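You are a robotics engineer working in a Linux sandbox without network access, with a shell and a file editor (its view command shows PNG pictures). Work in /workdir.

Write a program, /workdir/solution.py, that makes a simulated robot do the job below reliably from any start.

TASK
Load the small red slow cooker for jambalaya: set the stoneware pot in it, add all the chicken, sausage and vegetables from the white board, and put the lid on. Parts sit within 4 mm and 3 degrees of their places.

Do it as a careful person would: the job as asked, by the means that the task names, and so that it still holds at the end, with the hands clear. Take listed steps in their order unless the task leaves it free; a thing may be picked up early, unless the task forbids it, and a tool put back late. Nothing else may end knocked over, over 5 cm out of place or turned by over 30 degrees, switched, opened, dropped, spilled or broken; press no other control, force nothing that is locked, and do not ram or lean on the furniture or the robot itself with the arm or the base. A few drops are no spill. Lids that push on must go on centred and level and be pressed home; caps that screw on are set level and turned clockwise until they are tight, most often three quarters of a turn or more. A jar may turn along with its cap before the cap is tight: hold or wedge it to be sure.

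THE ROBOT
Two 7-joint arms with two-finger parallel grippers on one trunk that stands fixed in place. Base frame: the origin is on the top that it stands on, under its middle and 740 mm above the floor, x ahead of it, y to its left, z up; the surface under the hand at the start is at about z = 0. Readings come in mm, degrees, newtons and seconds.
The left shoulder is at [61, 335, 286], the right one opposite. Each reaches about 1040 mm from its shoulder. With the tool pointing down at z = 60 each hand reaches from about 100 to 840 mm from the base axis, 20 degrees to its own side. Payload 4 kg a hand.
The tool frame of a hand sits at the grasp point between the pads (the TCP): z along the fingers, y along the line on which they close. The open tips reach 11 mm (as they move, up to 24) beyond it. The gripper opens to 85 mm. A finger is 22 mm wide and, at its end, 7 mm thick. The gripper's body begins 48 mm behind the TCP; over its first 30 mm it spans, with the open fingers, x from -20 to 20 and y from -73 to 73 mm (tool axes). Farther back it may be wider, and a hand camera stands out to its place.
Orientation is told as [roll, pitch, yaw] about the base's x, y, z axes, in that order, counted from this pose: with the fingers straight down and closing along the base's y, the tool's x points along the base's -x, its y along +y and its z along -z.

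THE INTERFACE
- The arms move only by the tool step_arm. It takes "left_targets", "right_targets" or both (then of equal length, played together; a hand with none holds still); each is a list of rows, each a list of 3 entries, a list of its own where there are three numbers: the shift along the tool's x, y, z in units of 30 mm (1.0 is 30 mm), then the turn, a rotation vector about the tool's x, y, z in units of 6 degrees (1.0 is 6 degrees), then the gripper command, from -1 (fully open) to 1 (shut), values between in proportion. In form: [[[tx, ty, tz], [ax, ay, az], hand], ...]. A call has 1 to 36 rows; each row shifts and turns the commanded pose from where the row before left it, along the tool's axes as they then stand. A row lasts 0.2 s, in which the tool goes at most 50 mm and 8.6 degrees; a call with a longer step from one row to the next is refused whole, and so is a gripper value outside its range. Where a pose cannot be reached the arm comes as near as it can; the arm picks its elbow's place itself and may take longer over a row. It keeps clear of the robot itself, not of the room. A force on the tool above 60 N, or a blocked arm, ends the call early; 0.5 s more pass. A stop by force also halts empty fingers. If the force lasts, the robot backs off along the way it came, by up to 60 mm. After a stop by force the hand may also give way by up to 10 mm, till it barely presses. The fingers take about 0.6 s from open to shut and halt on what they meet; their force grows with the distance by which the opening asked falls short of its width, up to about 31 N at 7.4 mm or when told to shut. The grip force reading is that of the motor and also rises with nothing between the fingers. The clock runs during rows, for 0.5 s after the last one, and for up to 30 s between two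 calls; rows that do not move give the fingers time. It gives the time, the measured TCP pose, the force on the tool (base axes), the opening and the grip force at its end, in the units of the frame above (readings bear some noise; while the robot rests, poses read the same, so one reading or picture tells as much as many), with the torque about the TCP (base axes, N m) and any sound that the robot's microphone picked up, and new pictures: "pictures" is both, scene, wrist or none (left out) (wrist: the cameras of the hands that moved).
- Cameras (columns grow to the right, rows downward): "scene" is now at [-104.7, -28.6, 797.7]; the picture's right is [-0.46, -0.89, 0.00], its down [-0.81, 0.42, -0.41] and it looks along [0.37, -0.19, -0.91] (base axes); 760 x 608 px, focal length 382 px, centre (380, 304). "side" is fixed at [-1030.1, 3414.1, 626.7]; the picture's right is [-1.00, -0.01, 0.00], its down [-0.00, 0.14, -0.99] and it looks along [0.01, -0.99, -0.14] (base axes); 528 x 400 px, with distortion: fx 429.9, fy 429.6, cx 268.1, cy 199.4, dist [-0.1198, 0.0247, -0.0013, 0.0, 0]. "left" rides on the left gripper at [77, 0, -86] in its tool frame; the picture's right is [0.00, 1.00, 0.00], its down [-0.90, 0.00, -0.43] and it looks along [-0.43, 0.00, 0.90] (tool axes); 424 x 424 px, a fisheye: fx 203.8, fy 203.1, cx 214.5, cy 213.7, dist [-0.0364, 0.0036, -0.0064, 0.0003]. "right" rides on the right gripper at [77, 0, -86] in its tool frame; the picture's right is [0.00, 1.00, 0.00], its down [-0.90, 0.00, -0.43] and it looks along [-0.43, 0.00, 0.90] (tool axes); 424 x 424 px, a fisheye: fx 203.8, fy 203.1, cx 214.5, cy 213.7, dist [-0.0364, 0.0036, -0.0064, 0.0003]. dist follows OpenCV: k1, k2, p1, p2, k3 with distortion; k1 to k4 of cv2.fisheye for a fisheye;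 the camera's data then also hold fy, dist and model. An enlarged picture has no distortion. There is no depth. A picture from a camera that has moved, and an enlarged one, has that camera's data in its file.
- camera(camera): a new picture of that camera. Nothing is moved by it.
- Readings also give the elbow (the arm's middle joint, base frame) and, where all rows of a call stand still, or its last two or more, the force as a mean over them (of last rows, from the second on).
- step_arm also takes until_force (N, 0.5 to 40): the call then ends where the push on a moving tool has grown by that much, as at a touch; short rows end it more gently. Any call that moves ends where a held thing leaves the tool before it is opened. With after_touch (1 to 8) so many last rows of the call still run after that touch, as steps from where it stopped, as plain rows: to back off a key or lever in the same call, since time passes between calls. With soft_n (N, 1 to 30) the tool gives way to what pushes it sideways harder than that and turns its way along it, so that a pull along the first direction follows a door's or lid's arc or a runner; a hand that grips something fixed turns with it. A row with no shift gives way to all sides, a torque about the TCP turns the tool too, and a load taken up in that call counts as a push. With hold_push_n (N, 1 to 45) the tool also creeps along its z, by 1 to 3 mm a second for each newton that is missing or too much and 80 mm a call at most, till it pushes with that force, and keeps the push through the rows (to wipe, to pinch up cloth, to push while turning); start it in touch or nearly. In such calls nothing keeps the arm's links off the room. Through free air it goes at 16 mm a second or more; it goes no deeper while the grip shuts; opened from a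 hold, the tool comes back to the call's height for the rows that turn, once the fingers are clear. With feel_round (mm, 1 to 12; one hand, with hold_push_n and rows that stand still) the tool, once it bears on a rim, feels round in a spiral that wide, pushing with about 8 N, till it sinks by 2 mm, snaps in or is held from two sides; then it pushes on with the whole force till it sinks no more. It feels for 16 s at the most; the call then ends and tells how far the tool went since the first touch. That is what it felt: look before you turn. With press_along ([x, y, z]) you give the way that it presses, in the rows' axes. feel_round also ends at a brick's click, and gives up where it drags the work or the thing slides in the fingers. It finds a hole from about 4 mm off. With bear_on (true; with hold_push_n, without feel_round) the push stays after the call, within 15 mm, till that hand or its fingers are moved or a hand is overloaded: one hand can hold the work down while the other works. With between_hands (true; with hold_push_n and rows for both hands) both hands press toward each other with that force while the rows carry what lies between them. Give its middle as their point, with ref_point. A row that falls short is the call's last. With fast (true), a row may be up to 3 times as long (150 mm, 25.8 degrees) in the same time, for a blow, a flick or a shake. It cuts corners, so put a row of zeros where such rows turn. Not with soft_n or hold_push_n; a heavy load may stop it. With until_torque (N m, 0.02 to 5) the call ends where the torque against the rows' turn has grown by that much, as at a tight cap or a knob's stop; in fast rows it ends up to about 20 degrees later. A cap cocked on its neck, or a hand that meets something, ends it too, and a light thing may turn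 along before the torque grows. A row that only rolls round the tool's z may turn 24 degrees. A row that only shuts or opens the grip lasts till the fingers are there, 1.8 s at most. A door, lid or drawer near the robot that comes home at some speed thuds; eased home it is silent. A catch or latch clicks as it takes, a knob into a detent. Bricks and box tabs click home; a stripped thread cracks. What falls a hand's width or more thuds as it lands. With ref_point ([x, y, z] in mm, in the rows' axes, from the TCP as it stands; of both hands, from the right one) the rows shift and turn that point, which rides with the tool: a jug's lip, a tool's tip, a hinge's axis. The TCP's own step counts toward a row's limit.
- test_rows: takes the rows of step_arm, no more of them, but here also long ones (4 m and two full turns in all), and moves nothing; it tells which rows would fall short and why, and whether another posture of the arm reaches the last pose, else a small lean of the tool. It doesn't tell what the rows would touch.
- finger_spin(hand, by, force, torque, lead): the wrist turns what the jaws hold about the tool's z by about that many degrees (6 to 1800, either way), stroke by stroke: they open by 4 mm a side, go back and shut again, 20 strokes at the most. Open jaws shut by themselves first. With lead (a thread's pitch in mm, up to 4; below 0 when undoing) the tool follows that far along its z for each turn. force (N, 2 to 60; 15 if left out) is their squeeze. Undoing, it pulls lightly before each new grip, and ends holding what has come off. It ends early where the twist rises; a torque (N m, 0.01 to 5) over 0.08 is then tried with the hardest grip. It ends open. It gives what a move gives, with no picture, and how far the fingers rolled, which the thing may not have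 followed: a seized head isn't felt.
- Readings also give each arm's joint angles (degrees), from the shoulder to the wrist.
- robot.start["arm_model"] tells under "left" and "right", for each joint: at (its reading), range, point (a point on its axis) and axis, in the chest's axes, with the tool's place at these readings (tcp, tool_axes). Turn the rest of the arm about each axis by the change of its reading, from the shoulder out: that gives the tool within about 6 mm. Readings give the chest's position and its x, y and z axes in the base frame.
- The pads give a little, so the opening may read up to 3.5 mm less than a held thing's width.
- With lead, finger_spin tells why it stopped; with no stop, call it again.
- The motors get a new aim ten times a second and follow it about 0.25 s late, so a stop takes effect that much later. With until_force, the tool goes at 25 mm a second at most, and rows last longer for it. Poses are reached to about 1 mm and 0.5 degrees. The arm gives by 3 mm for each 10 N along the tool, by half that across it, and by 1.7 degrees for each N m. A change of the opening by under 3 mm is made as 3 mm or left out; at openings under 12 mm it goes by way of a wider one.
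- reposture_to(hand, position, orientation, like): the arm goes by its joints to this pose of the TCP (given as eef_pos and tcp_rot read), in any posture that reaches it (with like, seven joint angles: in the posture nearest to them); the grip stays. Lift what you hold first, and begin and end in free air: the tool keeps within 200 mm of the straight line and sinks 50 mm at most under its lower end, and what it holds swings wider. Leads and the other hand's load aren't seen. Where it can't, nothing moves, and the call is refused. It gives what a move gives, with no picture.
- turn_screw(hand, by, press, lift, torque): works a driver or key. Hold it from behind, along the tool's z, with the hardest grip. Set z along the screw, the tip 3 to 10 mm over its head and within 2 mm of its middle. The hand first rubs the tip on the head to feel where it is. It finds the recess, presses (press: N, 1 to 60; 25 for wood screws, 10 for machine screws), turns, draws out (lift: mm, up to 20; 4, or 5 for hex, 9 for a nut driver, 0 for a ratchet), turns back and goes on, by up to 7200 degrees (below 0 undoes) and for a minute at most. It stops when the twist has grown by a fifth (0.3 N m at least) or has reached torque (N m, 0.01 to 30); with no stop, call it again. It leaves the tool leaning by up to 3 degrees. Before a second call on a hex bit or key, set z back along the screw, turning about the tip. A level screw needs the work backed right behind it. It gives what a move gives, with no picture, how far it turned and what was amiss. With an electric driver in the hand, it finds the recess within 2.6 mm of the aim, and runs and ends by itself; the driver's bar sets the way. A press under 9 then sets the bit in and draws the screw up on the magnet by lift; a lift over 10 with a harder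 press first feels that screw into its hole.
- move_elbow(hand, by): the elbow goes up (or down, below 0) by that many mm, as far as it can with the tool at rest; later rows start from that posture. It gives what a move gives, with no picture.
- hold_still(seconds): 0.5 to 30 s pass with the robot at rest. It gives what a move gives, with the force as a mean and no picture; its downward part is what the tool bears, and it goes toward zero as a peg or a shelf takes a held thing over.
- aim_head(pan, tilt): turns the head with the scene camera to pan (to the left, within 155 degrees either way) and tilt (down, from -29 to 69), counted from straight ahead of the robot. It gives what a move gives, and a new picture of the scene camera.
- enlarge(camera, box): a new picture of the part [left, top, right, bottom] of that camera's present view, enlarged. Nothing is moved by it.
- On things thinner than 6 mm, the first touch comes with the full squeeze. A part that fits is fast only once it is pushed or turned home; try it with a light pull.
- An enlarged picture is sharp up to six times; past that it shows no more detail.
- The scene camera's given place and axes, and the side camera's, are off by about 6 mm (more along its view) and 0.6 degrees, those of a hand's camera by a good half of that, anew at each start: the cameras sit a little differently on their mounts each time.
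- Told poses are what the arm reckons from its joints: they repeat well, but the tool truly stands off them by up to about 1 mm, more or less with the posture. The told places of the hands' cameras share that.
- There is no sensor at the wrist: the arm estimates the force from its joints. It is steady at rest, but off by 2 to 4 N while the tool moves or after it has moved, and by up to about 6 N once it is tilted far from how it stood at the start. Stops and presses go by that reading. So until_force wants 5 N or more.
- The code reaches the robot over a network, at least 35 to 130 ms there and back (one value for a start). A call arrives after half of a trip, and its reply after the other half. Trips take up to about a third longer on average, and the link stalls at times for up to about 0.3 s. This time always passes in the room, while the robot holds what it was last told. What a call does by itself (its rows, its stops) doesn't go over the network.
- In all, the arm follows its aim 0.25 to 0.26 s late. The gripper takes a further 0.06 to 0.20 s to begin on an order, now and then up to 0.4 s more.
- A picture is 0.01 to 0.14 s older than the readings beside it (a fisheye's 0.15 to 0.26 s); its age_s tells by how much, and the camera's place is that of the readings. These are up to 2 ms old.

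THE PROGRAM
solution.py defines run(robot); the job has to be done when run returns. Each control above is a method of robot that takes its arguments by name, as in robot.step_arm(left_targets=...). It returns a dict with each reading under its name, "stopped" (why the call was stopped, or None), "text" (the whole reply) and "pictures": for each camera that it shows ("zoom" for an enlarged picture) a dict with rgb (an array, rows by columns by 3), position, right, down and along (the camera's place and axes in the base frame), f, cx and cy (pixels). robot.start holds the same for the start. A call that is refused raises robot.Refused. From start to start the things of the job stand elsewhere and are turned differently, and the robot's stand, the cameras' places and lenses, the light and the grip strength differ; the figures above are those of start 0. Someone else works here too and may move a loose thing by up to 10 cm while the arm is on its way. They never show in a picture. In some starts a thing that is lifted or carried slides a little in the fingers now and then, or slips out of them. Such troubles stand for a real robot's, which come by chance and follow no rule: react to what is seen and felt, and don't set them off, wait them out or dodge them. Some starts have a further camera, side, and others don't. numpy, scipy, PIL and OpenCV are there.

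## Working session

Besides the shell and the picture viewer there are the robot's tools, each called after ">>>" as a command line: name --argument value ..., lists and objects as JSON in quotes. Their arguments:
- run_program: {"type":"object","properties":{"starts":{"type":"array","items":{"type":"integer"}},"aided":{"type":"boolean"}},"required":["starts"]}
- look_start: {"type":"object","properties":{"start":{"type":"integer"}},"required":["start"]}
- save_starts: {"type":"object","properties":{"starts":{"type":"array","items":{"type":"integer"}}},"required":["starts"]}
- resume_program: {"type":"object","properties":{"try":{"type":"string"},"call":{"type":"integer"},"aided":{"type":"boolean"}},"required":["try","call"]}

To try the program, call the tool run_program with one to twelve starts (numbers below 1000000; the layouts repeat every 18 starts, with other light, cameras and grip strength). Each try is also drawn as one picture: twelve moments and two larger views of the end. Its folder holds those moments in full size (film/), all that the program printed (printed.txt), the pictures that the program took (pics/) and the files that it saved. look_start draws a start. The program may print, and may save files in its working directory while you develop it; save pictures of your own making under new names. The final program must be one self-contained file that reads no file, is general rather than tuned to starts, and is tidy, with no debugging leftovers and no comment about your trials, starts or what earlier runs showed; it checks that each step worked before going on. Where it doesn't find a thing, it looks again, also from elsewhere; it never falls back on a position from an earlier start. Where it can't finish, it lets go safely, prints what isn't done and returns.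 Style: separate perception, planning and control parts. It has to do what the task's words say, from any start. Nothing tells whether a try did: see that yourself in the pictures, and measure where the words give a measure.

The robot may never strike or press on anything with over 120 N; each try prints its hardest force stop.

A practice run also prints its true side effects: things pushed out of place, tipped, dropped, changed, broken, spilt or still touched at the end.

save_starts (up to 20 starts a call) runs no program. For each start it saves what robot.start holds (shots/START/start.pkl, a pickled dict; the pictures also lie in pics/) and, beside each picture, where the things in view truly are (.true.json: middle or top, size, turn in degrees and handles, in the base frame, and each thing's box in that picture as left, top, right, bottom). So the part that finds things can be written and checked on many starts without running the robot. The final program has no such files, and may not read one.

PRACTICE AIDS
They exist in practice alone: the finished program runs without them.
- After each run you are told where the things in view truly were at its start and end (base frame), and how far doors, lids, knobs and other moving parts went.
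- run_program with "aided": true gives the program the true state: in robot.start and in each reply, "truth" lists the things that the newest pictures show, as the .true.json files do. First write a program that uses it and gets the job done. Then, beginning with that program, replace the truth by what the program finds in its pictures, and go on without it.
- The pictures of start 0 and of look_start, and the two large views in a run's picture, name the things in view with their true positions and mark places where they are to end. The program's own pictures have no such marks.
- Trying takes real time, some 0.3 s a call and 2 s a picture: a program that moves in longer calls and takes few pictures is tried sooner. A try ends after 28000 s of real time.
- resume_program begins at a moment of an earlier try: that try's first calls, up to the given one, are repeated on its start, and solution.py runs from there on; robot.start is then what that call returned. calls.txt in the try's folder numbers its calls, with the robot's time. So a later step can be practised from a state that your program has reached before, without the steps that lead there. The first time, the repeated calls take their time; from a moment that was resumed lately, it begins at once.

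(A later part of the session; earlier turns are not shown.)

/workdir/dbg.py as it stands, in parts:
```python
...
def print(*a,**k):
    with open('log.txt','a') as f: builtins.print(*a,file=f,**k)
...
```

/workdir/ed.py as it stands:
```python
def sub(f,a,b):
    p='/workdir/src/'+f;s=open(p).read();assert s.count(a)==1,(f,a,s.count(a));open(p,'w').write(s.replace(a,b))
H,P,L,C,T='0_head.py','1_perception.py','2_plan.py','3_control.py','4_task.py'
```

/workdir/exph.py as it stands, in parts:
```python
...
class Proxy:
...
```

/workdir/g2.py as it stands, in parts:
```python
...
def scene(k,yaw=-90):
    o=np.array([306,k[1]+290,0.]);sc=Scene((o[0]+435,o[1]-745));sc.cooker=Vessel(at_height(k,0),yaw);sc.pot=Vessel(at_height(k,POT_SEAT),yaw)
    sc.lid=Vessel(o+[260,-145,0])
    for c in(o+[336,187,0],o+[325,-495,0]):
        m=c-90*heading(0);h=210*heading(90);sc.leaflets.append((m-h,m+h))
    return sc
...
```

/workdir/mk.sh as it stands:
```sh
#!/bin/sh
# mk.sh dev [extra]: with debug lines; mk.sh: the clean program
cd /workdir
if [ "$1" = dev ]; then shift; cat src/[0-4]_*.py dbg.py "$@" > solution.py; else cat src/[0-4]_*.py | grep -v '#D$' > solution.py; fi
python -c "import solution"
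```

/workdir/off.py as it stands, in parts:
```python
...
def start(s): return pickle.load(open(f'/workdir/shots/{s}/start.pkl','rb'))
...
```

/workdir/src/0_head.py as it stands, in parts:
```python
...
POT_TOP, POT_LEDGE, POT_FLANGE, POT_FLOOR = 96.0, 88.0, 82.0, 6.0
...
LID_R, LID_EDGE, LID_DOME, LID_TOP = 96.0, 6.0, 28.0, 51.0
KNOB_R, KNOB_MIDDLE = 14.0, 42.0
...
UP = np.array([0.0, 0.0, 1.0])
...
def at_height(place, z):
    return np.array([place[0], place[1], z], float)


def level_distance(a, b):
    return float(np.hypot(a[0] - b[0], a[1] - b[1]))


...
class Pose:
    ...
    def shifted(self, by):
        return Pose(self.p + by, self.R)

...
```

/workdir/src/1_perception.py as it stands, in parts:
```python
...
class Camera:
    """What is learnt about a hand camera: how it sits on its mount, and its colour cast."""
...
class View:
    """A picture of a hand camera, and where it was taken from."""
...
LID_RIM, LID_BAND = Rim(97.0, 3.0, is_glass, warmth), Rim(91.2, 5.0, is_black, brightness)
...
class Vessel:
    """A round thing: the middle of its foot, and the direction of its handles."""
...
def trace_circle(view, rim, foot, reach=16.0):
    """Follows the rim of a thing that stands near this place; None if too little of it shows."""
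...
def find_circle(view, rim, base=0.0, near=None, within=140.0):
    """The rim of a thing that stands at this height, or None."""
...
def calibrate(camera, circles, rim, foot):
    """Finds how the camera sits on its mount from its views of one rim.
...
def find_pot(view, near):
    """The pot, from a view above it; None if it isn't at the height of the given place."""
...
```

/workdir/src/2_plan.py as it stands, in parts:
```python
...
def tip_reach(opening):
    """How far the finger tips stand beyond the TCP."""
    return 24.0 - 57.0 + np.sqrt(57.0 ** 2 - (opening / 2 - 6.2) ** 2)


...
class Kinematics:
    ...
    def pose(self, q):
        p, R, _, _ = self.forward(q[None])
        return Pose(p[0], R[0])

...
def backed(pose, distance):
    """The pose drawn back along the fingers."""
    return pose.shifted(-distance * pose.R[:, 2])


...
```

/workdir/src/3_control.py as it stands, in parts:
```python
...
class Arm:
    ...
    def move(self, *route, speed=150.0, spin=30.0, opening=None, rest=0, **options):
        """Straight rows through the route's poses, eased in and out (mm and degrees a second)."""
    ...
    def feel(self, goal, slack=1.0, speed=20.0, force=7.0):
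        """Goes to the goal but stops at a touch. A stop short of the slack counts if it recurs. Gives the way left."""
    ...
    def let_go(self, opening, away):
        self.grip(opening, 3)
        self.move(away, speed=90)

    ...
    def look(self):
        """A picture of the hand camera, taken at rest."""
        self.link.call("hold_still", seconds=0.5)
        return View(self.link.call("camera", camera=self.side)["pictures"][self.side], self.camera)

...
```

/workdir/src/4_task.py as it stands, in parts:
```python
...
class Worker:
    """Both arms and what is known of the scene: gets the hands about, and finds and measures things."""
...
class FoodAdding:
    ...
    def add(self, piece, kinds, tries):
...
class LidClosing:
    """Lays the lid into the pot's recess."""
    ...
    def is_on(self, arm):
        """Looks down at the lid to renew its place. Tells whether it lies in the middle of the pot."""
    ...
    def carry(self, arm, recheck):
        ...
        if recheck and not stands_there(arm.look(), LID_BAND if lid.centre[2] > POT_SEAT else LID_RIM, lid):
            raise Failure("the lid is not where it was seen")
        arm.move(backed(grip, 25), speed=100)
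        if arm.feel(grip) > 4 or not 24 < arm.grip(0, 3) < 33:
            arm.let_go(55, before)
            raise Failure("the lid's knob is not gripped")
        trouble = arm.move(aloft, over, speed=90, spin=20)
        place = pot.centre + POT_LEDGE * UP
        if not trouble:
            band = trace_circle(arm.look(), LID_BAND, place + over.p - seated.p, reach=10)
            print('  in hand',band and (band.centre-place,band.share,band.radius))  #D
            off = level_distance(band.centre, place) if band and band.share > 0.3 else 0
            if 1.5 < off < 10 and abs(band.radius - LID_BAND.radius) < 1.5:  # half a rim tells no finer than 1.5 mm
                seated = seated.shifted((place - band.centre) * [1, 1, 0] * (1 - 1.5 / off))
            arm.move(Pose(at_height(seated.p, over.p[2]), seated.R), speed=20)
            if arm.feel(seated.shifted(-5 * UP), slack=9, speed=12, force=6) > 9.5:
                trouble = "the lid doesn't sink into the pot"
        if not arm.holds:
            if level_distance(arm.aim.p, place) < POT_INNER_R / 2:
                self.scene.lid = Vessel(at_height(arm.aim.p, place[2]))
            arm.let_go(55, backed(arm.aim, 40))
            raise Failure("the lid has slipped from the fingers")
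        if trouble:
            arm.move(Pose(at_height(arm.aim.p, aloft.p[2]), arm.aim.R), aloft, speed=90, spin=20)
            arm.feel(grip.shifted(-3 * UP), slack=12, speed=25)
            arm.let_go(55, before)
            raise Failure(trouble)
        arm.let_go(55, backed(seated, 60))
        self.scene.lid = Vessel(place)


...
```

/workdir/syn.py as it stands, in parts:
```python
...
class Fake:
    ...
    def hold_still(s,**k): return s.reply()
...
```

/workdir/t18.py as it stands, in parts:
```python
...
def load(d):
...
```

```bash
cd /workdir && cp solution.py final_074.py && cat > solution.py <<'E'
import numpy as np
def show(r,tag):
    print(tag,r['right_eef_pos'],r['right_tcp_rot'],'F',r['right_force'],'w',r['right_gripper_width'],r['right_grasp_force'],r.get('stopped'))
    for t in r.get('truth') or []:
        if 'lid' in t['name'] or 'stoneware' in t['name']: print('   ',{k:v for k,v in t.items() if k in('name','centre','foot_top_z','tilt','yaw')})
def run(robot):
    print(robot.start.get('text','')[:500])
    show(robot.hold_still(seconds=0.5),'rest')
    show(robot.hold_still(seconds=1.0),'rest')
    r=robot.camera(camera='right')
    for t in r.get('truth') or []:
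        if 'lid' in t['name'] or 'stoneware' in t['name']: print('   ',{k:v for k,v in t.items() if k in('name','centre','foot_top_z','tilt','yaw')})
E
python - <<'E'
import glob,json,numpy as np
for d,ns in (('072_start346',(699,703,757,761)),('074_start355',(604,608,662,666)),('069_start329',(668,672,726,730)),('072_start344',(72,142,732,743,800,811,873,883))):
    print(d,[(n,np.round(json.load(open(glob.glob(f'runs/{d}/pics/{n:03d}_*.json')[0]))['position']).tolist()) for n in ns])
E
```

```text
072_start346 [(699, [549.0, -144.0, 241.0]), (703, [609.0, -200.0, 231.0]), (757, [605.0, -176.0, 240.0]), (761, [664.0, -126.0, 231.0])]
074_start355 [(604, [587.0, -151.0, 240.0]), (608, [640.0, -196.0, 231.0]), (662, [519.0, -136.0, 241.0]), (666, [557.0, -69.0, 231.0])]
069_start329 [(668, [548.0, -142.0, 241.0]), (672, [535.0, -219.0, 232.0]), (726, [611.0, -127.0, 240.0]), (730, [669.0, -80.0, 232.0])]
072_start344 [(72, [246.0, -711.0, 342.0]), (142, [241.0, -707.0, 342.0]), (732, [563.0, -244.0, 240.0]), (743, [369.0, -367.0, 296.0]), (800, [553.0, -245.0, 241.0]), (811, [284.0, -318.0, 296.0]), (873, [554.0, -243.0, 240.0]), (883, [335.0, -327.0, 296.0])]
```

>>> resume_program --try "072_start344" --call 686 --aided true

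```text
start 344: the program ran to its end; ended at 1108 s after 3 calls; force stops 0; side effects: jam lid is still touched; picture: runs/075_start344/film.png
truly, at the start (base frame, mm): small red slow cooker middle [304.0, -392.0, 59.0], turned -83.0 degrees; black stoneware pot middle [242.0, -705.0, 48.0], turned -7.0 degrees; chicken piece middle [112.0, -51.0, 12.0], turned 10.0 degrees; chicken piece middle [110.0, -236.0, 12.0], turned 31.0 degrees; tomato chunk middle [475.0, -31.0, 10.0], turned -91.0 degrees; tomato chunk middle [372.0, -9.0, 18.0], turned 81.0 degrees; celery piece middle [44.0, -160.0, 9.0], turned -65.0 degrees; celery piece middle [370.0, -81.0, 17.0], turned 139.0 degrees; bell pepper piece middle [286.0, -155.0, 17.0], turned -51.0 degrees; onion wedge middle [308.0, -76.0, 18.0], turned 136.0 degrees; sausage piece middle [289.0, -12.0, 20.0], turned -147.0 degrees; sausage piece middle [157.0, 42.0, 12.0], turned -97.0 degrees; sausage piece middle [217.0, -93.0, 20.0], turned -65.0 degrees; small glass lid middle [554.0, -243.0, 26.0], turned -90.0 degrees; shrimp platter leaflet middle [642.0, 85.0, 133.0], turned -90.0 degrees; cooked shrimp middle [449.0, 109.0, 16.0], turned -5.0 degrees
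truly, at the end (base frame, mm): small red slow cooker middle [304.0, -392.0, 59.0], turned -83.0 degrees; black stoneware pot middle [297.0, -392.0, 84.0], turned -82.0 degrees; chicken piece middle [308.0, -376.0, 54.0], turned -94.0 degrees; chicken piece middle [346.0, -422.0, 54.0], turned -30.0 degrees; tomato chunk middle [340.0, -396.0, 71.0], turned 5.0 degrees; tomato chunk middle [325.0, -332.0, 58.0], turned -113.0 degrees; celery piece middle [300.0, -448.0, 64.0], turned -168.0 degrees; celery piece middle [265.0, -350.0, 56.0], turned 118.0 degrees; bell pepper piece middle [250.0, -368.0, 51.0], turned -62.0 degrees; onion wedge middle [293.0, -331.0, 57.0], turned -168.0 degrees; sausage piece middle [309.0, -411.0, 54.0], turned -176.0 degrees; sausage piece middle [342.0, -372.0, 54.0], turned -177.0 degrees; sausage piece middle [275.0, -432.0, 54.0], turned 178.0 degrees; small glass lid middle [298.0, -392.0, 150.0], turned -92.0 degrees; white cutting board middle [306.0, -102.0, 4.0], turned -90.0 degrees; jambalaya leaflet middle [620.0, -619.0, 133.0], turned -90.0 degrees
time_s: 1105.5
left_eef_pos: [60.6, 620.3, 330.9]
left_tcp_rot: [-0.1, 0.1, -90.3]
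left_force: [-2.2, -1.1, 1.3]
left_moment: [0.3, -0.63, 0.19]
left_gripper_width: 85.1
left_grasp_force: 0.1
left_joint angles: [-27.9, -7.1, 56.2, 105.8, 6.1, 78.1, -7.1]
left_elbow: [15.0, 314.9, 704.0]
right_eef_pos: [296.7, -392.0, 189.1]
right_tcp_rot: [0.1, 0.0, -160.3]
right_force: [-0.6, -0.7, -2.0]
right_moment: [0.0, -0.16, 0.25]
right_gripper_width: 28.5
right_grasp_force: 43.2
right_joint angles: [-18.
rest [296.8, -391.9, 189.1] [0.0, 0.0, -160.2] F [-0.6, -0.5, -2.1] w 28.5 42.7 None
    {'name': 'black stoneware pot', 'centre': [297.0, -392.0, 84.0], 'yaw': -82.0, 'tilt': 0, 'foot_top_z': [36.0, 132.0]}
    {'name': 'small glass lid', 'centre': [298.0, -392.0, 150.0], 'yaw': -91.0, 'tilt': 0, 'foot_top_z': [124.0, 175.0]}
rest [296.8, -391.9, 189.1] [0.0, 0.0, -160.2] F [-0.5, -0.5, -2.5] w 28.5 42.8 None
    {'name': 'black stoneware pot', 'centre': [297.0, -392.0, 84.0], 'yaw': -82.0, 'tilt': 0, 'foot_top_z': [36.0, 132.0]}
    {'name': 'small glass lid', 'centre': [298.0, -392.0, 150.0], 'yaw': -92.0, 'tilt': 0, 'foot_top_z': [124.0, 175.0]}
    {'name': 'black stoneware pot', 'centre': [297.0, -392.0, 84.0], 'yaw': -82.0, 'tilt': 0, 'foot_top_z': [36.0, 132.0]}
    {'name': 'small glass lid', 'centre': [298.0, -392.0, 150.0], 'yaw': -92.0, 'tilt': 0, 'foot_top_z': [124.0, 175.0]}
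```

>>> resume_program --try "072_start346" --call 650 --aided true

```text
start 346: the program ran to its end; ended at 1046 s after 3 calls; force stops 0; side effects: none; picture: runs/076_start346/film.png
truly, at the start (base frame, mm): small red slow cooker middle [356.0, -290.0, 59.0], turned -90.0 degrees; black stoneware pot middle [368.0, -611.0, 48.0], turned 26.0 degrees; chicken piece middle [505.0, 79.0, 12.0], turned -125.0 degrees; chicken piece middle [75.0, 91.0, 12.0], turned 89.0 degrees; tomato chunk middle [130.0, 200.0, 10.0], turned 83.0 degrees; tomato chunk middle [105.0, -101.0, 10.0], turned -60.0 degrees; celery piece middle [318.0, 143.0, 9.0], turned 97.0 degrees; celery piece middle [172.0, -258.0, 9.0], turned -1.0 degrees; bell pepper piece middle [178.0, -68.0, 9.0], turned -2.0 degrees; onion wedge middle [372.0, -27.0, 18.0], turned 30.0 degrees; sausage piece middle [294.0, -50.0, 20.0], turned 90.0 degrees; sausage piece middle [412.0, 115.0, 16.0], turned 128.0 degrees; sausage piece middle [294.0, 0.0, 20.0], turned 64.0 degrees; small glass lid middle [548.0, -149.0, 26.0], turned -100.0 degrees; jambalaya leaflet middle [642.0, -490.0, 133.0], turned -90.0 degrees; small cooker dial middle [227.0, -290.0, 49.0], turned to 0.0 degrees (shut 0.0, open 180.0)
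truly, at the end (base frame, mm): small red slow cooker middle [356.0, -290.0, 59.0], turned -90.0 degrees; black stoneware pot middle [348.0, -290.0, 84.0], turned 90.0 degrees; chicken piece middle [359.0, -274.0, 54.0], turned 179.0 degrees; chicken piece middle [336.0, -310.0, 54.0], turned 46.0 degrees; tomato chunk middle [323.0, -347.0, 56.0], turned -30.0 degrees; tomato chunk middle [316.0, -273.0, 76.0], turned -92.0 degrees; celery piece middle [344.0, -247.0, 78.0], turned 88.0 degrees; celery piece middle [380.0, -274.0, 74.0], turned 105.0 degrees; bell pepper piece middle [356.0, -242.0, 59.0], turned -87.0 degrees; onion wedge middle [395.0, -290.0, 52.0], turned -21.0 degrees; sausage piece middle [326.0, -253.0, 54.0], turned 119.0 degrees; sausage piece middle [311.0, -291.0, 54.0], turned -56.0 degrees; sausage piece middle [370.0, -329.0, 54.0], turned 22.0 degrees; small glass lid middle [603.0, -176.0, 26.0], turned -100.0 degrees; white cutting board middle [306.0, -2.0, 4.0], turned -90.0 degrees; shrimp platter leaflet middle [642.0, 185.0, 133.0], turned -90.0 degrees
truly, parts that move: small cooker dial turns from 0 (shut) to 180 (open) degrees: 0 at the start, 0 to 0 on the way, 0 at the end
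time_s: 1043.1
left_eef_pos: [59.8, 620.1, 329.9]
left_tcp_rot: [0.1, 0.0, -90.1]
left_force: [2.8, -0.1, 0.6]
left_mean force: [2.82, -0.13, 0.61]
left_moment: [0.1, 0.43, 0.23]
left_gripper_width: 42.8
left_grasp_force: 0.2
left_joint angles: [-35.4, -5.9, 50.5, 105.9, 4.5, 77.9, -5.0]
left_elbow: [24.9, 314.0, 705.0]
right_eef_pos: [549.4, -149.5, 59.2]
right_tcp_rot: [0.0, 0.0, 139.9]
right_force: [0.5, 0.6, -1.4]
right_mean force: [0.39, 0.63, -1.35]
right_moment: [-0.01, -0.09, -0.19]
righ
rest [549.4, -149.5, 59.2] [0.0, 0.0, 139.9] F [0.4, 0.6, -1.2] w 0.0 18.9 None
    {'name': 'black stoneware pot', 'centre': [348.0, -290.0, 84.0], 'yaw': 90.0, 'tilt': 0, 'foot_top_z': [36.0, 132.0]}
    {'name': 'small glass lid', 'centre': [603.0, -176.0, 26.0], 'yaw': -100.0, 'tilt': 0, 'foot_top_z': [0.0, 51.0]}
rest [549.5, -149.5, 59.2] [0.0, 0.0, 139.9] F [0.5, 0.8, -1.4] w 0.0 18.5 None
    {'name': 'black stoneware pot', 'centre': [348.0, -290.0, 84.0], 'yaw': 90.0, 'tilt': 0, 'foot_top_z': [36.0, 132.0]}
    {'name': 'small glass lid', 'centre': [603.0, -176.0, 26.0], 'yaw': -100.0, 'tilt': 0, 'foot_top_z': [0.0, 51.0]}
    {'name': 'black stoneware pot', 'centre': [348.0, -290.0, 84.0], 'yaw': 90.0, 'tilt': 0, 'foot_top_z': [36.0, 132.0]}
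    {'name': 'small glass lid', 'centre': [603.0, -176.0, 26.0], 'yaw': -100.0, 'tilt': 0, 'foot_top_z': [0.0, 51.0]}
```

```bash
cd /workdir && cp final_074.py solution.py && ls runs/075_start344/pics && grep -n "class View" -A32 src/1_perception.py && grep -n "def trace_circle" -A40 src/1_perception.py && grep -n "^LID_BAND\|^POT_RIM\|^LID_RIM" src/1_perception.py && cat runs/072_start344/pics/743_right.json
```

```text
749_right.json
749_right.png
33:class View:
34-    """A picture of a hand camera, and where it was taken from."""
35-
36-    # Beyond this angle the lens shows nothing; from this slope on, the gripper may be in the way.
37-    FIELD, GRIPPER_SLOPE = 1.03, 0.12
38-
39-    def __init__(self, picture, camera):
40-        self.camera = camera
41-        self.told = Pose(np.array(picture["position"], float), Rotation.from_matrix(
42-            np.stack([picture["right"], picture["down"], picture["along"]], 1)).as_matrix())
43-        self.focal = np.array([picture["f"], picture["fy"]])
44-        self.middle, self.dist = np.array([picture["cx"], picture["cy"]]), np.array(picture["dist"])
45-        rgb = cv2.GaussianBlur(np.asarray(picture["rgb"], np.float32), (0, 0), 0.7)
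46-        colours = np.log(rgb + 3) @ COLOUR_AXES.T
47-        self.colours = (colours - camera.balance(colours[::3, ::3].reshape(-1, 3))).astype(np.float32)
48-
49-    def pose(self, mount=None):
50-        mount = self.camera.mount if mount is None else mount
51-        twist = Rotation.from_rotvec(mount[3:], degrees=True).as_matrix()
52-        return Pose(self.told.p + self.told.R @ mount[:3], self.told.R @ twist)
53-
54-    @property
55-    def eye(self):
56-        return self.pose().p
57-
58-    def sights(self, points):
59-        """Directions to the points, in the camera's axes."""
60-        pose = self.pose()
61-        return unit((points - pose.p) @ pose.R)
62-
63-    def sample(self, points, whole=False):
64-        """Colours seen toward an array (rows, columns, 3) of points; NaN where there is no clear view."""
65-        sight = self.sights(points)
214:def trace_circle(view, rim, foot, reach=16.0):
215-    """Follows the rim of a thing that stands near this place; None if too little of it shows."""
216-    spokes, centre, size = heading(np.arange(0, 360, 2.0)), foot + rim.z * UP, rim.radius
217-    pixel = np.linalg.norm(centre - view.eye) / view.focal[0]
218-    for span in (reach, max(5.0, 3 * pixel), max(4.0, 2.5 * pixel)):
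219-        radii = size + np.arange(-span - 6, span + 6.1, 0.25)
220-        profiles = rim.signal(view.sample(centre + spokes[:, None] * radii[:, None]))
221-        rises = ndimage.gaussian_filter(profiles, (0.5, 2.5 * pixel), order=(0, 1), mode=("wrap", "nearest"))[:, 24:-24]
222-        seen = np.isfinite(rises).all(1)
223-        if seen.sum() < 30:
224-            return None
225-        rises = rises[seen]
226-        strong = rises.max(1) > 0.35 * np.percentile(rises.max(1), 70)
227-        points = (centre + spokes[seen] * radii[24:-24][rises.argmax(1), None])[strong]
228-        if len(points) < 20:
229-            return None
230-        centre, size, misfit = fit_circle(points, centre, rim.radius, stiffness=3.0)
231-    good = misfit < max(1.0, 0.7 * pixel)
232-    return Circle(view, centre, size, view.sights(points[good]), good.mean() * len(points) / len(spokes))
233-
234-
235-def find_circle(view, rim, base=0.0, near=None, within=140.0):
236-    """The rim of a thing that stands at this height, or None."""
237-    grid = TABLE if near is None else Grid.around(near, within + rim.radius + 30, 4.0)
238-    colours = view.sample(grid.points(base + rim.z))
239-    seen = np.isfinite(colours[..., 0])
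240-    inside, share = mean_over(rim.test(colours), seen, grid.ring(0.6 * rim.radius, rim.radius - 2))
241-    outside, _ = mean_over(is_wood(colours), seen, grid.ring(rim.radius + 3, rim.radius + 16))
242-    score = inside * (inside + outside) * np.clip(share / 0.6, 0, 1)
243-    circles = [trace_circle(view, rim, grid.place(*peak, base)) for peak in peaks(score, 0.6, 15)[:4]]
244-    circles = [c for c in circles if c and c.share > 0.25 and abs(c.radius - rim.radius) < 0.045 * rim.radius]
245-    return max(circles, key=lambda c: c.share, default=None)
246-
247-
248-def agreed_vessel(circles, rim):
249-    """The thing whose rim most of these circles show, or None."""
250-    circles = [c for c in circles if c]
251-    groups = [[b for b in circles if np.linalg.norm(a.centre - b.centre) < 20] for a in circles]
252-    best = max(groups, key=lambda group: sum(c.share ** 2 for c in group), default=[])
253-    if sum(c.share for c in best) < 0.45:
254-        return None
180:POT_RIM, POT_LUGS = Rim(107.4, 92.5, is_black, backdrop), Tabs((113.0, 123.0), 96.0, 50.0)
181:LID_RIM, LID_BAND = Rim(97.0, 3.0, is_glass, warmth), Rim(91.2, 5.0, is_black, brightness)
{"position": [368.7, -366.8, 296.2], "right": [0.338, -0.9412, -0.0], "down": [-0.8494, -0.305, 0.4307], "along": [-0.4053, -0.1455, -0.9026], "f": 203.8, "cx": 214.5, "cy": 213.7, "fy": 203.1, "dist": [-0.0364, 0.0036, -0.0064, 0.0003], "model": "fisheye", "age_s": 0.211}
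```

```bash
cd /workdir && cat > t77.py <<'E'
import glob,json,cv2,numpy as np
import solution as S
np.set_printoptions(precision=1,suppress=True)
def view(d,n,cam):
    f=glob.glob(f'runs/{d}/pics/{n:03d}_*.json')[0];p=json.load(open(f));p['rgb']=cv2.imread(f[:-5]+'.png')[...,::-1]
    return S.View(p,cam)
d='072_start344';cam=S.Camera();view(d,0,cam) if 0 else None
ns=sorted(int(f.split('/')[-1].split('_')[0]) for f in glob.glob(f'runs/{d}/pics/*_right.png'))
for n in ns[:12]: view(d,n,cam) if n else None
ax=np.array([296.1,-393,0.])
cs=[S.find_circle(view(d,n,cam),S.COOKER_RIM,near=ax+118*S.UP) for n in (57,60,64,68)]
print(S.calibrate(cam,[c for c in cs if c],S.COOKER_RIM,ax),cam.mount)
pot=S.find_pot(view(d,729,cam),ax+36*S.UP);print(pot)
place=pot.centre+S.POT_LEDGE*S.UP
for dd,n,up in ((d,743,26),(d,811,26),(d,883,26),('075_start344',749,0),('075_start344',749,-4),('075_start344',749,-8),('075_start344',749,4)):
    b=S.trace_circle(view(dd,n,cam),S.LID_BAND,place+up*S.UP,reach=10)
    print(n,up,b and (b.centre-place,round(b.radius-S.LID_BAND.radius,1),round(b.share,2)))
E
OMP_NUM_THREADS=1 python t77.py
```

```text
[ 296.1 -393.2    0. ] [ 2.8  0.5  5.8 -0.1  0.3  0.1]
Vessel(centre=array([ 296.5, -393.1,   36. ]), yaw=np.float64(97.75722381593854))
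743 26 (array([ 2.2,  1.1, 31. ]), np.float64(-2.7), np.float64(0.54))
811 26 (array([ 0.9,  1.8, 31. ]), np.float64(-2.2), np.float64(0.53))
883 26 (array([ 0.2, -0.7, 31. ]), np.float64(0.7), np.float64(0.51))
749 0 (array([0.6, 0.8, 5. ]), np.float64(0.3), np.float64(0.54))
749 -4 (array([-1.1,  0.2,  1. ]), np.float64(2.6), np.float64(0.55))
749 -8 (array([-2.6, -0.2, -3. ]), np.float64(4.8), np.float64(0.53))
749 4 (array([2.2, 1.3, 9. ]), np.float64(-2.0), np.float64(0.54))
```

```bash
cd /workdir && python - <<'E'
from ed import *
sub(T,'''        if not trouble:
            band = trace_circle(arm.look(), LID_BAND, place + over.p - seated.p, reach=10)
            print('  in hand',band and (band.centre-place,band.share,band.radius))  #D
            off = level_distance(band.centre, place) if band and band.share > 0.3 else 0
            if 1.5 < off < 10 and abs(band.radius - LID_BAND.radius) < 1.5:  # half a rim tells no finer than 1.5 mm
                seated = seated.shifted((place - band.centre) * [1, 1, 0] * (1 - 1.5 / off))
            arm.move(Pose(at_height(seated.p, over.p[2]), seated.R), speed=20)
            if arm.feel(seated.shifted(-5 * UP), slack=9, speed=12, force=6) > 9.5:
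                trouble = "the lid doesn't sink into the pot"
''','''        if not trouble and not self.lower(arm, over, seated, place):
            trouble = "the lid doesn't sink into the pot"
''')
sub(T,'''        arm.let_go(55, backed(seated, 60))
        self.scene.lid = Vessel(place)
''','''        arm.let_go(55, backed(arm.aim, 60))
        self.scene.lid = Vessel(place)

    def lower(self, arm, over, seated, place):
        """Centres the held lid over its place and lowers it till it rests. Tells whether it has sunk in."""
        shift, off = self.shift_to(arm, place + over.p - seated.p)
        if 1.5 < off < 10:  # half a rim tells no finer than 1.5 mm
            over, seated = (pose.shifted(shift * (1 - 1.5 / off)) for pose in (over, seated))
        arm.move(over, speed=20)
        early = arm.feel(seated.shifted(-5 * UP), slack=9, speed=12, force=6) > 9.5
        return not early or self.shift_to(arm, place)[1] < 3.5  # a lid that has slid in the fingers lands early, too

    @staticmethod
    def shift_to(arm, place):
        """The level shift from the held lid to a place, and its length: endless if the lid isn't at that height."""
        band = trace_circle(arm.look(), LID_BAND, place, reach=10)
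        print('  in hand',band and (band.centre-place,band.share,band.radius))  #D
        if not band or band.share < 0.3 or abs(band.radius - LID_BAND.radius) > 1.5:
            return None, np.inf
        return (place - band.centre) * [1, 1, 0], level_distance(band.centre, place)
''')
E
cat > exp2.py <<'E'

def run(robot):
    w=Worker(Proxy(robot));arm=w.arms[1];arm.opening=0.0
    arm.camera.mount=np.array([2.8,0.5,5.8,-0.1,0.3,0.1])
    w.scene.cooker=Vessel(np.array([296.1,-393.2,0]),97.0);w.scene.pot=Vessel(np.array([296.5,-393.1,36]),97.8)
    place=w.scene.pot.centre+POT_LEDGE*UP
    seated=Pose(place+(LID_TOP-15+tip_reach(2*KNOB_R))*UP,arm.aim.R);over=seated.shifted(26*UP)
    print('aim',arm.aim.p,'over',over.p)
    lid=LidClosing(w,None)
    ok=lid.lower(arm,over,seated,place);print('sunk',ok,arm.aim.p,seated.p)
    if ok:
        arm.let_go(55,backed(arm.aim,60));w.scene.lid=Vessel(place);w.parked.add(w.arms[0])
        print('on',lid.is_on(arm))
E
./mk.sh dev exph.py exp2.py; sed -n '/def carry(self, arm, recheck):/,$p' src/4_task.py | sed -n '/lid, pot = /,/^def run/p'
```

```text
        lid, pot = self.scene.lid, self.scene.pot
        arm.grip(55)
        plan = self.worker.planner(arm, without=lid).choose(arm.q, *lid_routes(lid, pot))
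        self.worker.begin(arm, plan)
        before, grip, aloft, over, seated = plan.route
        if recheck and not stands_there(arm.look(), LID_BAND if lid.centre[2] > POT_SEAT else LID_RIM, lid):
            raise Failure("the lid is not where it was seen")
        arm.move(backed(grip, 25), speed=100)
        if arm.feel(grip) > 4 or not 24 < arm.grip(0, 3) < 33:
            arm.let_go(55, before)
            raise Failure("the lid's knob is not gripped")
        trouble = arm.move(aloft, over, speed=90, spin=20)
        place = pot.centre + POT_LEDGE * UP
        if not trouble and not self.lower(arm, over, seated, place):
            trouble = "the lid doesn't sink into the pot"
        if not arm.holds:
            if level_distance(arm.aim.p, place) < POT_INNER_R / 2:
                self.scene.lid = Vessel(at_height(arm.aim.p, place[2]))
            arm.let_go(55, backed(arm.aim, 40))
            raise Failure("the lid has slipped from the fingers")
        if trouble:
            arm.move(Pose(at_height(arm.aim.p, aloft.p[2]), arm.aim.R), aloft, speed=90, spin=20)
            arm.feel(grip.shifted(-3 * UP), slack=12, speed=25)
            arm.let_go(55, before)
            raise Failure(trouble)
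        arm.let_go(55, backed(arm.aim, 60))
        self.scene.lid = Vessel(place)

    def lower(self, arm, over, seated, place):
        """Centres the held lid over its place and lowers it till it rests. Tells whether it has sunk in."""
        shift, off = self.shift_to(arm, place + over.p - seated.p)
        if 1.5 < off < 10:  # half a rim tells no finer than 1.5 mm
            over, seated = (pose.shifted(shift * (1 - 1.5 / off)) for pose in (over, seated))
        arm.move(over, speed=20)
        early = arm.feel(seated.shifted(-5 * UP), slack=9, speed=12, force=6) > 9.5
        return not early or self.shift_to(arm, place)[1] < 3.5  # a lid that has slid in the fingers lands early, too

    @staticmethod
    def shift_to(arm, place):
        """The level shift from the held lid to a place, and its length: endless if the lid isn't at that height."""
        band = trace_circle(arm.look(), LID_BAND, place, reach=10)
        print('  in hand',band and (band.centre-place,band.share,band.radius))  #D
        if not band or band.share < 0.3 or abs(band.radius - LID_BAND.radius) > 1.5:
            return None, np.inf
        return (place - band.centre) * [1, 1, 0], level_distance(band.centre, place)


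def run(robot):
```

>>> resume_program --try "072_start344" --call 683 --aided true

```text
start 344: the program ran to its end; ended at 1116 s after 15 calls; force stops 0; side effects: none; picture: runs/077_start344/film.png
truly, at the start (base frame, mm): small red slow cooker middle [304.0, -392.0, 59.0], turned -83.0 degrees; black stoneware pot middle [242.0, -705.0, 48.0], turned -7.0 degrees; chicken piece middle [112.0, -51.0, 12.0], turned 10.0 degrees; chicken piece middle [110.0, -236.0, 12.0], turned 31.0 degrees; tomato chunk middle [475.0, -31.0, 10.0], turned -91.0 degrees; tomato chunk middle [372.0, -9.0, 18.0], turned 81.0 degrees; celery piece middle [44.0, -160.0, 9.0], turned -65.0 degrees; celery piece middle [370.0, -81.0, 17.0], turned 139.0 degrees; bell pepper piece middle [286.0, -155.0, 17.0], turned -51.0 degrees; onion wedge middle [308.0, -76.0, 18.0], turned 136.0 degrees; sausage piece middle [289.0, -12.0, 20.0], turned -147.0 degrees; sausage piece middle [157.0, 42.0, 12.0], turned -97.0 degrees; sausage piece middle [217.0, -93.0, 20.0], turned -65.0 degrees; small glass lid middle [554.0, -243.0, 26.0], turned -90.0 degrees; shrimp platter leaflet middle [642.0, 85.0, 133.0], turned -90.0 degrees; cooked shrimp middle [449.0, 109.0, 16.0], turned -5.0 degrees
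truly, at the end (base frame, mm): small red slow cooker middle [304.0, -392.0, 59.0], turned -83.0 degrees; black stoneware pot middle [297.0, -392.0, 84.0], turned -82.0 degrees; chicken piece middle [308.0, -376.0, 54.0], turned -94.0 degrees; chicken piece middle [346.0, -422.0, 54.0], turned -30.0 degrees; tomato chunk middle [340.0, -396.0, 71.0], turned 5.0 degrees; tomato chunk middle [325.0, -332.0, 58.0], turned -113.0 degrees; celery piece middle [300.0, -448.0, 64.0], turned -168.0 degrees; celery piece middle [266.0, -350.0, 56.0], turned 118.0 degrees; bell pepper piece middle [250.0, -368.0, 51.0], turned -62.0 degrees; onion wedge middle [293.0, -331.0, 57.0], turned -170.0 degrees; sausage piece middle [309.0, -411.0, 54.0], turned -176.0 degrees; sausage piece middle [342.0, -372.0, 54.0], turned -177.0 degrees; sausage piece middle [275.0, -432.0, 54.0], turned 178.0 degrees; small glass lid middle [298.0, -393.0, 150.0], turned -92.0 degrees; white cutting board middle [306.0, -102.0, 4.0], turned -90.0 degrees
```

```bash
cd /workdir && cat runs/077_start344/printed.txt; ./mk.sh && awk 'length>120' solution.py | wc -l; grep -c '#D\|tell(\|KEEP\|Proxy' solution.py; diff final_074.py solution.py
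```

```text
0
0
1921,1928c1921,1922
<         if not trouble:
<             band = trace_circle(arm.look(), LID_BAND, place + over.p - seated.p, reach=10)
<             off = level_distance(band.centre, place) if band and band.share > 0.3 else 0
<             if 1.5 < off < 10 and abs(band.radius - LID_BAND.radius) < 1.5:  # half a rim tells no finer than 1.5 mm
<                 seated = seated.shifted((place - band.centre) * [1, 1, 0] * (1 - 1.5 / off))
<             arm.move(Pose(at_height(seated.p, over.p[2]), seated.R), speed=20)
<             if arm.feel(seated.shifted(-5 * UP), slack=9, speed=12, force=6) > 9.5:
<                 trouble = "the lid doesn't sink into the pot"
---
>         if not trouble and not self.lower(arm, over, seated, place):
>             trouble = "the lid doesn't sink into the pot"
1939c1933
<         arm.let_go(55, backed(seated, 60))
---
>         arm.let_go(55, backed(arm.aim, 60))
1940a1935,1951
> 
>     def lower(self, arm, over, seated, place):
>         """Centres the held lid over its place and lowers it till it rests. Tells whether it has sunk in."""
>         shift, off = self.shift_to(arm, place + over.p - seated.p)
>         if 1.5 < off < 10:  # half a rim tells no finer than 1.5 mm
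>             over, seated = (pose.shifted(shift * (1 - 1.5 / off)) for pose in (over, seated))
>         arm.move(over, speed=20)
>         early = arm.feel(seated.shifted(-5 * UP), slack=9, speed=12, force=6) > 9.5
>         return not early or self.shift_to(arm, place)[1] < 3.5  # a lid that has slid in the fingers lands early, too
> 
>     @staticmethod
>     def shift_to(arm, place):
>         """The level shift from the held lid to a place, and its length: endless if the lid isn't at that height."""
>         band = trace_circle(arm.look(), LID_BAND, place, reach=10)
>         if not band or band.share < 0.3 or abs(band.radius - LID_BAND.radius) > 1.5:
>             return None, np.inf
>         return (place - band.centre) * [1, 1, 0], level_distance(band.centre, place)
```

>>> run_program --starts '[360,361,362,363,364,365]'

```text
start 360: the program ran to its end; ended at 922 s after 602 calls; force stops 0; side effects: none; picture: runs/078_start360/film.png
truly, at the start (base frame, mm): small red slow cooker middle [306.0, -190.0, 59.0], turned -90.0 degrees; black stoneware pot middle [286.0, -476.0, 48.0], turned -84.0 degrees; chicken piece middle [333.0, 53.0, 20.0], turned -176.0 degrees; chicken piece middle [307.0, 1.0, 20.0], turned -146.0 degrees; tomato chunk middle [336.0, 107.0, 18.0], turned 9.0 degrees; tomato chunk middle [240.0, 5.0, 18.0], turned 173.0 degrees; celery piece middle [84.0, 42.0, 9.0], turned 159.0 degrees; celery piece middle [49.0, 135.0, 9.0], turned 154.0 degrees; bell pepper piece middle [221.0, 131.0, 17.0], turned 9.0 degrees; onion wedge middle [420.0, 147.0, 10.0], turned 121.0 degrees; sausage piece middle [151.0, 111.0, 17.0], turned 82.0 degrees; sausage piece middle [391.0, 206.0, 12.0], turned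 -101.0 degrees; sausage piece middle [244.0, 178.0, 20.0], turned -102.0 degrees; small glass lid middle [504.0, -46.0, 26.0], turned -95.0 degrees; shrimp platter leaflet middle [592.0, 285.0, 133.0], turned -90.0 degrees; small cooker dial middle [177.0, -190.0, 49.0], turned to 0.0 degrees (shut 0.0, open 180.0)
truly, at the end (base frame, mm): small red slow cooker middle [306.0, -190.0, 59.0], turned -90.0 degrees; black stoneware pot middle [298.0, -190.0, 84.0], turned -90.0 degrees; chicken piece middle [311.0, -171.0, 54.0], turned 111.0 degrees; chicken piece middle [290.0, -207.0, 54.0], turned 149.0 degrees; tomato chunk middle [297.0, -147.0, 83.0], turned 90.0 degrees; tomato chunk middle [297.0, -240.0, 52.0], turned 103.0 degrees; celery piece middle [308.0, -128.0, 58.0], turned 65.0 degrees; celery piece middle [294.0, -140.0, 55.0], turned 123.0 degrees; bell pepper piece middle [335.0, -169.0, 76.0], turned 30.0 degrees; onion wedge middle [352.0, -179.0, 51.0], turned 177.0 degrees; sausage piece middle [269.0, -172.0, 54.0], turned 49.0 degrees; sausage piece middle [259.0, -214.0, 54.0], turned -74.0 degrees; sausage piece middle [337.0, -212.0, 54.0], turned -176.0 degrees; small glass lid middle [298.0, -191.0, 150.0], turned -95.0 degrees; jambalaya leaflet middle [561.0, -405.0, 133.0], turned -86.0 degrees; cooked shrimp middle [219.0, 475.0, 16.0], turned -20.0 degrees
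truly, parts that move: small cooker dial turns from 0 (shut) to 180 (open) degrees: 0 at the start, 0 to 0 on the way, 0 at the end
The cooker is loaded.

start 361: the program ran to its end; ended at 956 s after 596 calls; force stops 0; side effects: none; picture: runs/078_start361/film.png
truly, at the start (base frame, mm): small red slow cooker middle [356.0, -140.0, 59.0], turned -90.0 degrees; black stoneware pot middle [320.0, -481.0, 48.0], turned -138.0 degrees; chicken piece middle [358.0, 97.0, 20.0], turned 115.0 degrees; chicken piece middle [262.0, 32.0, 20.0], turned 78.0 degrees; tomato chunk middle [469.0, 212.0, 10.0], turned -81.0 degrees; tomato chunk middle [372.0, 170.0, 18.0], turned -26.0 degrees; celery piece middle [269.0, 108.0, 17.0], turned 108.0 degrees; celery piece middle [315.0, 300.0, 14.0], turned 143.0 degrees; bell pepper piece middle [144.0, 157.0, 9.0], turned -33.0 degrees; onion wedge middle [139.0, 90.0, 10.0], turned -171.0 degrees; sausage piece middle [159.0, 9.0, 12.0], turned 48.0 degrees; sausage piece middle [177.0, -172.0, 12.0], turned 61.0 degrees; sausage piece middle [102.0, 229.0, 12.0], turned -134.0 degrees; small glass lid middle [567.0, 5.0, 26.0], turned -99.0 degrees; shrimp platter leaflet middle [642.0, 335.0, 133.0], turned -90.0 degrees; cooked shrimp middle [449.0, 359.0, 16.0], turned -5.0 degrees
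truly, at the end (base frame, mm): small red slow cooker middle [356.0, -140.0, 59.0], turned -90.0 degrees; black stoneware pot middle [348.0, -141.0, 84.0], turned -90.0 degrees; chicken piece middle [349.0, -185.0, 54.0], turned 90.0 degrees; chicken piece middle [393.0, -142.0, 54.0], turned 0.0 degrees; tomato chunk middle [307.0, -147.0, 77.0], turned 5.0 degrees; tomato chunk middle [283.0, -140.0, 57.0], turned 173.0 degrees; celery piece middle [384.0, -111.0, 56.0], turned 46.0 degrees; celery piece middle [377.0, -172.0, 59.0], turned 122.0 degrees; bell pepper piece middle [315.0, -89.0, 58.0], turned -161.0 degrees; onion wedge middle [353.0, -140.0, 52.0], turned 176.0 degrees; sausage piece middle [349.0, -97.0, 54.0], turned 6.0 degrees; sausage piece middle [302.0, -170.0, 54.0], turned 122.0 degrees; sausage piece middle [320.0, -125.0, 54.0], turned -119.0 degrees; small glass lid middle [348.0, -142.0, 150.0], turned -98.0 degrees; cooked shrimp middle [269.0, 525.0, 16.0], turned -20.0 degrees; cooked shrimp middle [268.0, 442.0, 16.0], turned 20.0 degrees
truly, parts that move: small cooker dial turns from 0 (shut) to 180 (open) degrees: 0 at the start, 0 to 0 on the way, 0 at the end
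The cooker is loaded.

start 362: the program ran to its end; ended at 960 s after 611 calls; force stops 0; side effects: none; picture: runs/078_start362/film.png
truly, at the start (base frame, mm): small red slow cooker middle [304.0, -391.0, 59.0], turned -83.0 degrees; black stoneware pot middle [242.0, -705.0, 48.0], turned -7.0 degrees; chicken piece middle [112.0, -51.0, 12.0], turned 10.0 degrees; chicken piece middle [110.0, -236.0, 12.0], turned 31.0 degrees; tomato chunk middle [475.0, -31.0, 10.0], turned -91.0 degrees; tomato chunk middle [372.0, -9.0, 18.0], turned 81.0 degrees; celery piece middle [44.0, -160.0, 9.0], turned -65.0 degrees; celery piece middle [370.0, -81.0, 17.0], turned 139.0 degrees; bell pepper piece middle [286.0, -155.0, 17.0], turned -51.0 degrees; onion wedge middle [308.0, -76.0, 18.0], turned 137.0 degrees; sausage piece middle [289.0, -12.0, 20.0], turned -147.0 degrees; sausage piece middle [157.0, 42.0, 12.0], turned -97.0 degrees; sausage piece middle [217.0, -93.0, 20.0], turned -65.0 degrees; small glass lid middle [555.0, -243.0, 26.0], turned -90.0 degrees; shrimp platter leaflet middle [642.0, 85.0, 133.0], turned -90.0 degrees; cooked shrimp middle [449.0, 109.0, 16.0], turned -5.0 degrees
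truly, at the end (base frame, mm): small red slow cooker middle [304.0, -391.0, 59.0], turned -83.0 degrees; black stoneware pot middle [296.0, -392.0, 84.0], turned -82.0 degrees; chicken piece middle [298.0, -350.0, 54.0], turned -91.0 degrees; chicken piece middle [325.0, -440.0, 54.0], turned -59.0 degrees; tomato chunk middle [296.0, -419.0, 58.0], turned -39.0 degrees; tomato chunk middle [320.0, -356.0, 77.0], turned 59.0 degrees; celery piece middle [344.0, -415.0, 67.0], turned -133.0 degrees; celery piece middle [296.0, -451.0, 55.0], turned 82.0 degrees; bell pepper piece middle [321.0, -396.0, 58.0], turned -120.0 degrees; onion wedge middle [356.0, -398.0, 51.0], turned -140.0 degrees; sausage piece middle [335.0, -370.0, 54.0], turned 155.0 degrees; sausage piece middle [297.0, -390.0, 54.0], turned 179.0 degrees; sausage piece middle [272.0, -432.0, 54.0], turned -94.0 degrees; small glass lid middle [296.0, -392.0, 150.0], turned -90.0 degrees; small cooker dial middle [176.0, -408.0, 49.0], turned to 0.0 degrees (shut 0.0, open 180.0)
truly, parts that move: small cooker dial turns from 0 (shut) to 180 (open) degrees: 0 at the start, 0 to 0 on the way, 0 at the end
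The cooker is loaded.

start 363: the program ran to its end; ended at 1007 s after 661 calls; force stops 0; side effects: none; picture: runs/078_start363/film.png
truly, at the start (base frame, mm): small red slow cooker middle [264.0, -250.0, 59.0], turned -86.0 degrees; black stoneware pot middle [265.0, -552.0, 48.0], turned -100.0 degrees; chicken piece middle [198.0, -63.0, 20.0], turned 152.0 degrees; chicken piece middle [334.0, 127.0, 20.0], turned -157.0 degrees; tomato chunk middle [274.0, 4.0, 18.0], turned 18.0 degrees; tomato chunk middle [423.0, 145.0, 10.0], turned -81.0 degrees; celery piece middle [187.0, 5.0, 17.0], turned 144.0 degrees; celery piece middle [252.0, 197.0, 13.0], turned -108.0 degrees; bell pepper piece middle [433.0, 85.0, 9.0], turned 118.0 degrees; sausage piece middle [108.0, 53.0, 12.0], turned -92.0 degrees; sausage piece middle [343.0, 18.0, 20.0], turned 120.0 degrees; sausage piece middle [317.0, 183.0, 17.0], turned 116.0 degrees; small glass lid middle [509.0, -95.0, 26.0], turned -81.0 degrees; jambalaya leaflet middle [579.0, -447.0, 133.0], turned -85.0 degrees; shrimp platter leaflet middle [592.0, 235.0, 133.0], turned -90.0 degrees; cooked shrimp middle [399.0, 259.0, 16.0], turned -5.0 degrees
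truly, at the end (base frame, mm): small red slow cooker middle [264.0, -250.0, 59.0], turned -86.0 degrees; black stoneware pot middle [255.0, -252.0, 84.0], turned -86.0 degrees; chicken piece middle [295.0, -274.0, 54.0], turned 152.0 degrees; tomato chunk middle [294.0, -230.0, 77.0], turned 42.0 degrees; tomato chunk middle [300.0, -259.0, 82.0], turned -110.0 degrees; celery piece middle [271.0, -258.0, 73.0], turned 143.0 degrees; celery piece middle [323.0, -247.0, 58.0], turned -22.0 degrees; bell pepper piece middle [270.0, -212.0, 77.0], turned 54.0 degrees; onion wedge middle [279.0, -300.0, 52.0], turned -45.0 degrees; sausage piece middle [292.0, -202.0, 56.0], turned -65.0 degrees; sausage piece middle [255.0, -208.0, 54.0], turned 172.0 degrees; sausage piece middle [256.0, -246.0, 54.0], turned 94.0 degrees; small glass lid middle [256.0, -250.0, 150.0], turned -81.0 degrees; cooked shrimp middle [221.0, 425.0, 16.0], turned -19.0 degrees; blue shrimp platter middle [318.0, 630.0, 12.0], turned -90.0 degrees; jambalaya leaflet middle [579.0, -447.0, 133.0], turned -85.0 degrees
truly, parts that move: small cooker dial turns from 0 (shut) to 180 (open) degrees: 0 at the start, 0 to 0 on the way, 0 at the end
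The cooker is loaded.

start 364: the program ran to its end; ended at 1230 s after 747 calls; force stops 0; side effects: none; picture: runs/078_start364/film.png
truly, at the start (base frame, mm): small red slow cooker middle [356.0, -290.0, 59.0], turned -90.0 degrees; black stoneware pot middle [368.0, -611.0, 48.0], turned 26.0 degrees; chicken piece middle [505.0, 79.0, 12.0], turned -125.0 degrees; chicken piece middle [75.0, 91.0, 12.0], turned 89.0 degrees; tomato chunk middle [130.0, 200.0, 10.0], turned 83.0 degrees; tomato chunk middle [104.0, -101.0, 10.0], turned -60.0 degrees; celery piece middle [318.0, 143.0, 9.0], turned 97.0 degrees; celery piece middle [172.0, -258.0, 9.0], turned -1.0 degrees; bell pepper piece middle [178.0, -68.0, 9.0], turned -2.0 degrees; onion wedge middle [372.0, -27.0, 18.0], turned 30.0 degrees; sausage piece middle [294.0, -50.0, 20.0], turned 90.0 degrees; sausage piece middle [412.0, 115.0, 16.0], turned 128.0 degrees; sausage piece middle [294.0, 0.0, 20.0], turned 64.0 degrees; small glass lid middle [548.0, -149.0, 26.0], turned -100.0 degrees; jambalaya leaflet middle [642.0, -490.0, 133.0], turned -90.0 degrees; shrimp platter leaflet middle [642.0, 185.0, 133.0], turned -90.0 degrees
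truly, at the end (base frame, mm): small red slow cooker middle [356.0, -290.0, 59.0], turned -90.0 degrees; black stoneware pot middle [349.0, -290.0, 84.0], turned 90.0 degrees; chicken piece middle [370.0, -252.0, 54.0], turned -121.0 degrees; chicken piece middle [327.0, -292.0, 54.0], turned 28.0 degrees; tomato chunk middle [308.0, -272.0, 74.0], turned 60.0 degrees; celery piece middle [304.0, -314.0, 60.0], turned 32.0 degrees; celery piece middle [401.0, -267.0, 60.0], turned -58.0 degrees; bell pepper piece middle [383.0, -310.0, 79.0], turned -30.0 degrees; onion wedge middle [397.0, -324.0, 57.0], turned 23.0 degrees; sausage piece middle [350.0, -334.0, 54.0], turned 89.0 degrees; sausage piece middle [370.0, -290.0, 54.0], turned 86.0 degrees; sausage piece middle [327.0, -251.0, 54.0], turned 1.0 degrees; small glass lid middle [348.0, -290.0, 150.0], turned -100.0 degrees; small cooker dial middle [227.0, -290.0, 49.0], turned to 0.0 degrees (shut 0.0, open 180.0); blue shrimp platter middle [368.0, 580.0, 12.0], turned -90.0 degrees
truly, parts that move: small cooker dial turns from 0 (shut) to 180 (open) degrees: 0 at the start, 0 to 0 on the way, 0 at the end
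The cooker is loaded.

start 365: the program ran to its end; ended at 1037 s after 642 calls; force stops 0; side effects: none; picture: runs/078_start365/film.png
truly, at the start (base frame, mm): small red slow cooker middle [355.0, -290.0, 59.0], turned -90.0 degrees; black stoneware pot middle [315.0, -614.0, 48.0], turned 31.0 degrees; chicken piece middle [57.0, 84.0, 12.0], turned -43.0 degrees; chicken piece middle [391.0, -87.0, 20.0], turned 104.0 degrees; tomato chunk middle [126.0, -92.0, 10.0], turned -82.0 degrees; tomato chunk middle [221.0, 86.0, 18.0], turned 12.0 degrees; celery piece middle [351.0, 103.0, 17.0], turned -122.0 degrees; celery piece middle [471.0, 21.0, 9.0], turned -62.0 degrees; bell pepper piece middle [233.0, 154.0, 14.0], turned -68.0 degrees; onion wedge middle [282.0, -71.0, 18.0], turned 56.0 degrees; sausage piece middle [114.0, -192.0, 12.0], turned 169.0 degrees; sausage piece middle [444.0, 96.0, 12.0], turned 12.0 degrees; sausage piece middle [52.0, -83.0, 12.0], turned -147.0 degrees; small glass lid middle [548.0, -142.0, 26.0], turned -95.0 degrees; small cooker dial middle [226.0, -289.0, 49.0], turned to 0.0 degrees (shut 0.0, open 180.0); jambalaya leaflet middle [642.0, -476.0, 133.0], turned -90.0 degrees
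truly, at the end (base frame, mm): small red slow cooker middle [355.0, -290.0, 59.0], turned -90.0 degrees; black stoneware pot middle [347.0, -290.0, 84.0], turned 90.0 degrees; chicken piece middle [332.0, -288.0, 54.0], turned -74.0 degrees; chicken piece middle [345.0, -246.0, 54.0], turned 93.0 degrees; tomato chunk middle [348.0, -346.0, 52.0], turned 164.0 degrees; tomato chunk middle [311.0, -269.0, 88.0], turned -30.0 degrees; onion wedge middle [375.0, -326.0, 52.0], turned -88.0 degrees; sausage piece middle [395.0, -263.0, 54.0], turned 109.0 degrees; sausage piece middle [370.0, -290.0, 54.0], turned -78.0 degrees; sausage piece middle [311.0, -311.0, 54.0], turned -55.0 degrees; small glass lid middle [347.0, -290.0, 150.0], turned -95.0 degrees; blue shrimp platter middle [368.0, 580.0, 12.0], turned -90.0 degrees
truly, parts that move: small cooker dial turns from 0 (shut) to 180 (open) degrees: 0 at the start, 0 to 0 on the way, 0 at the end
The cooker is loaded.
```

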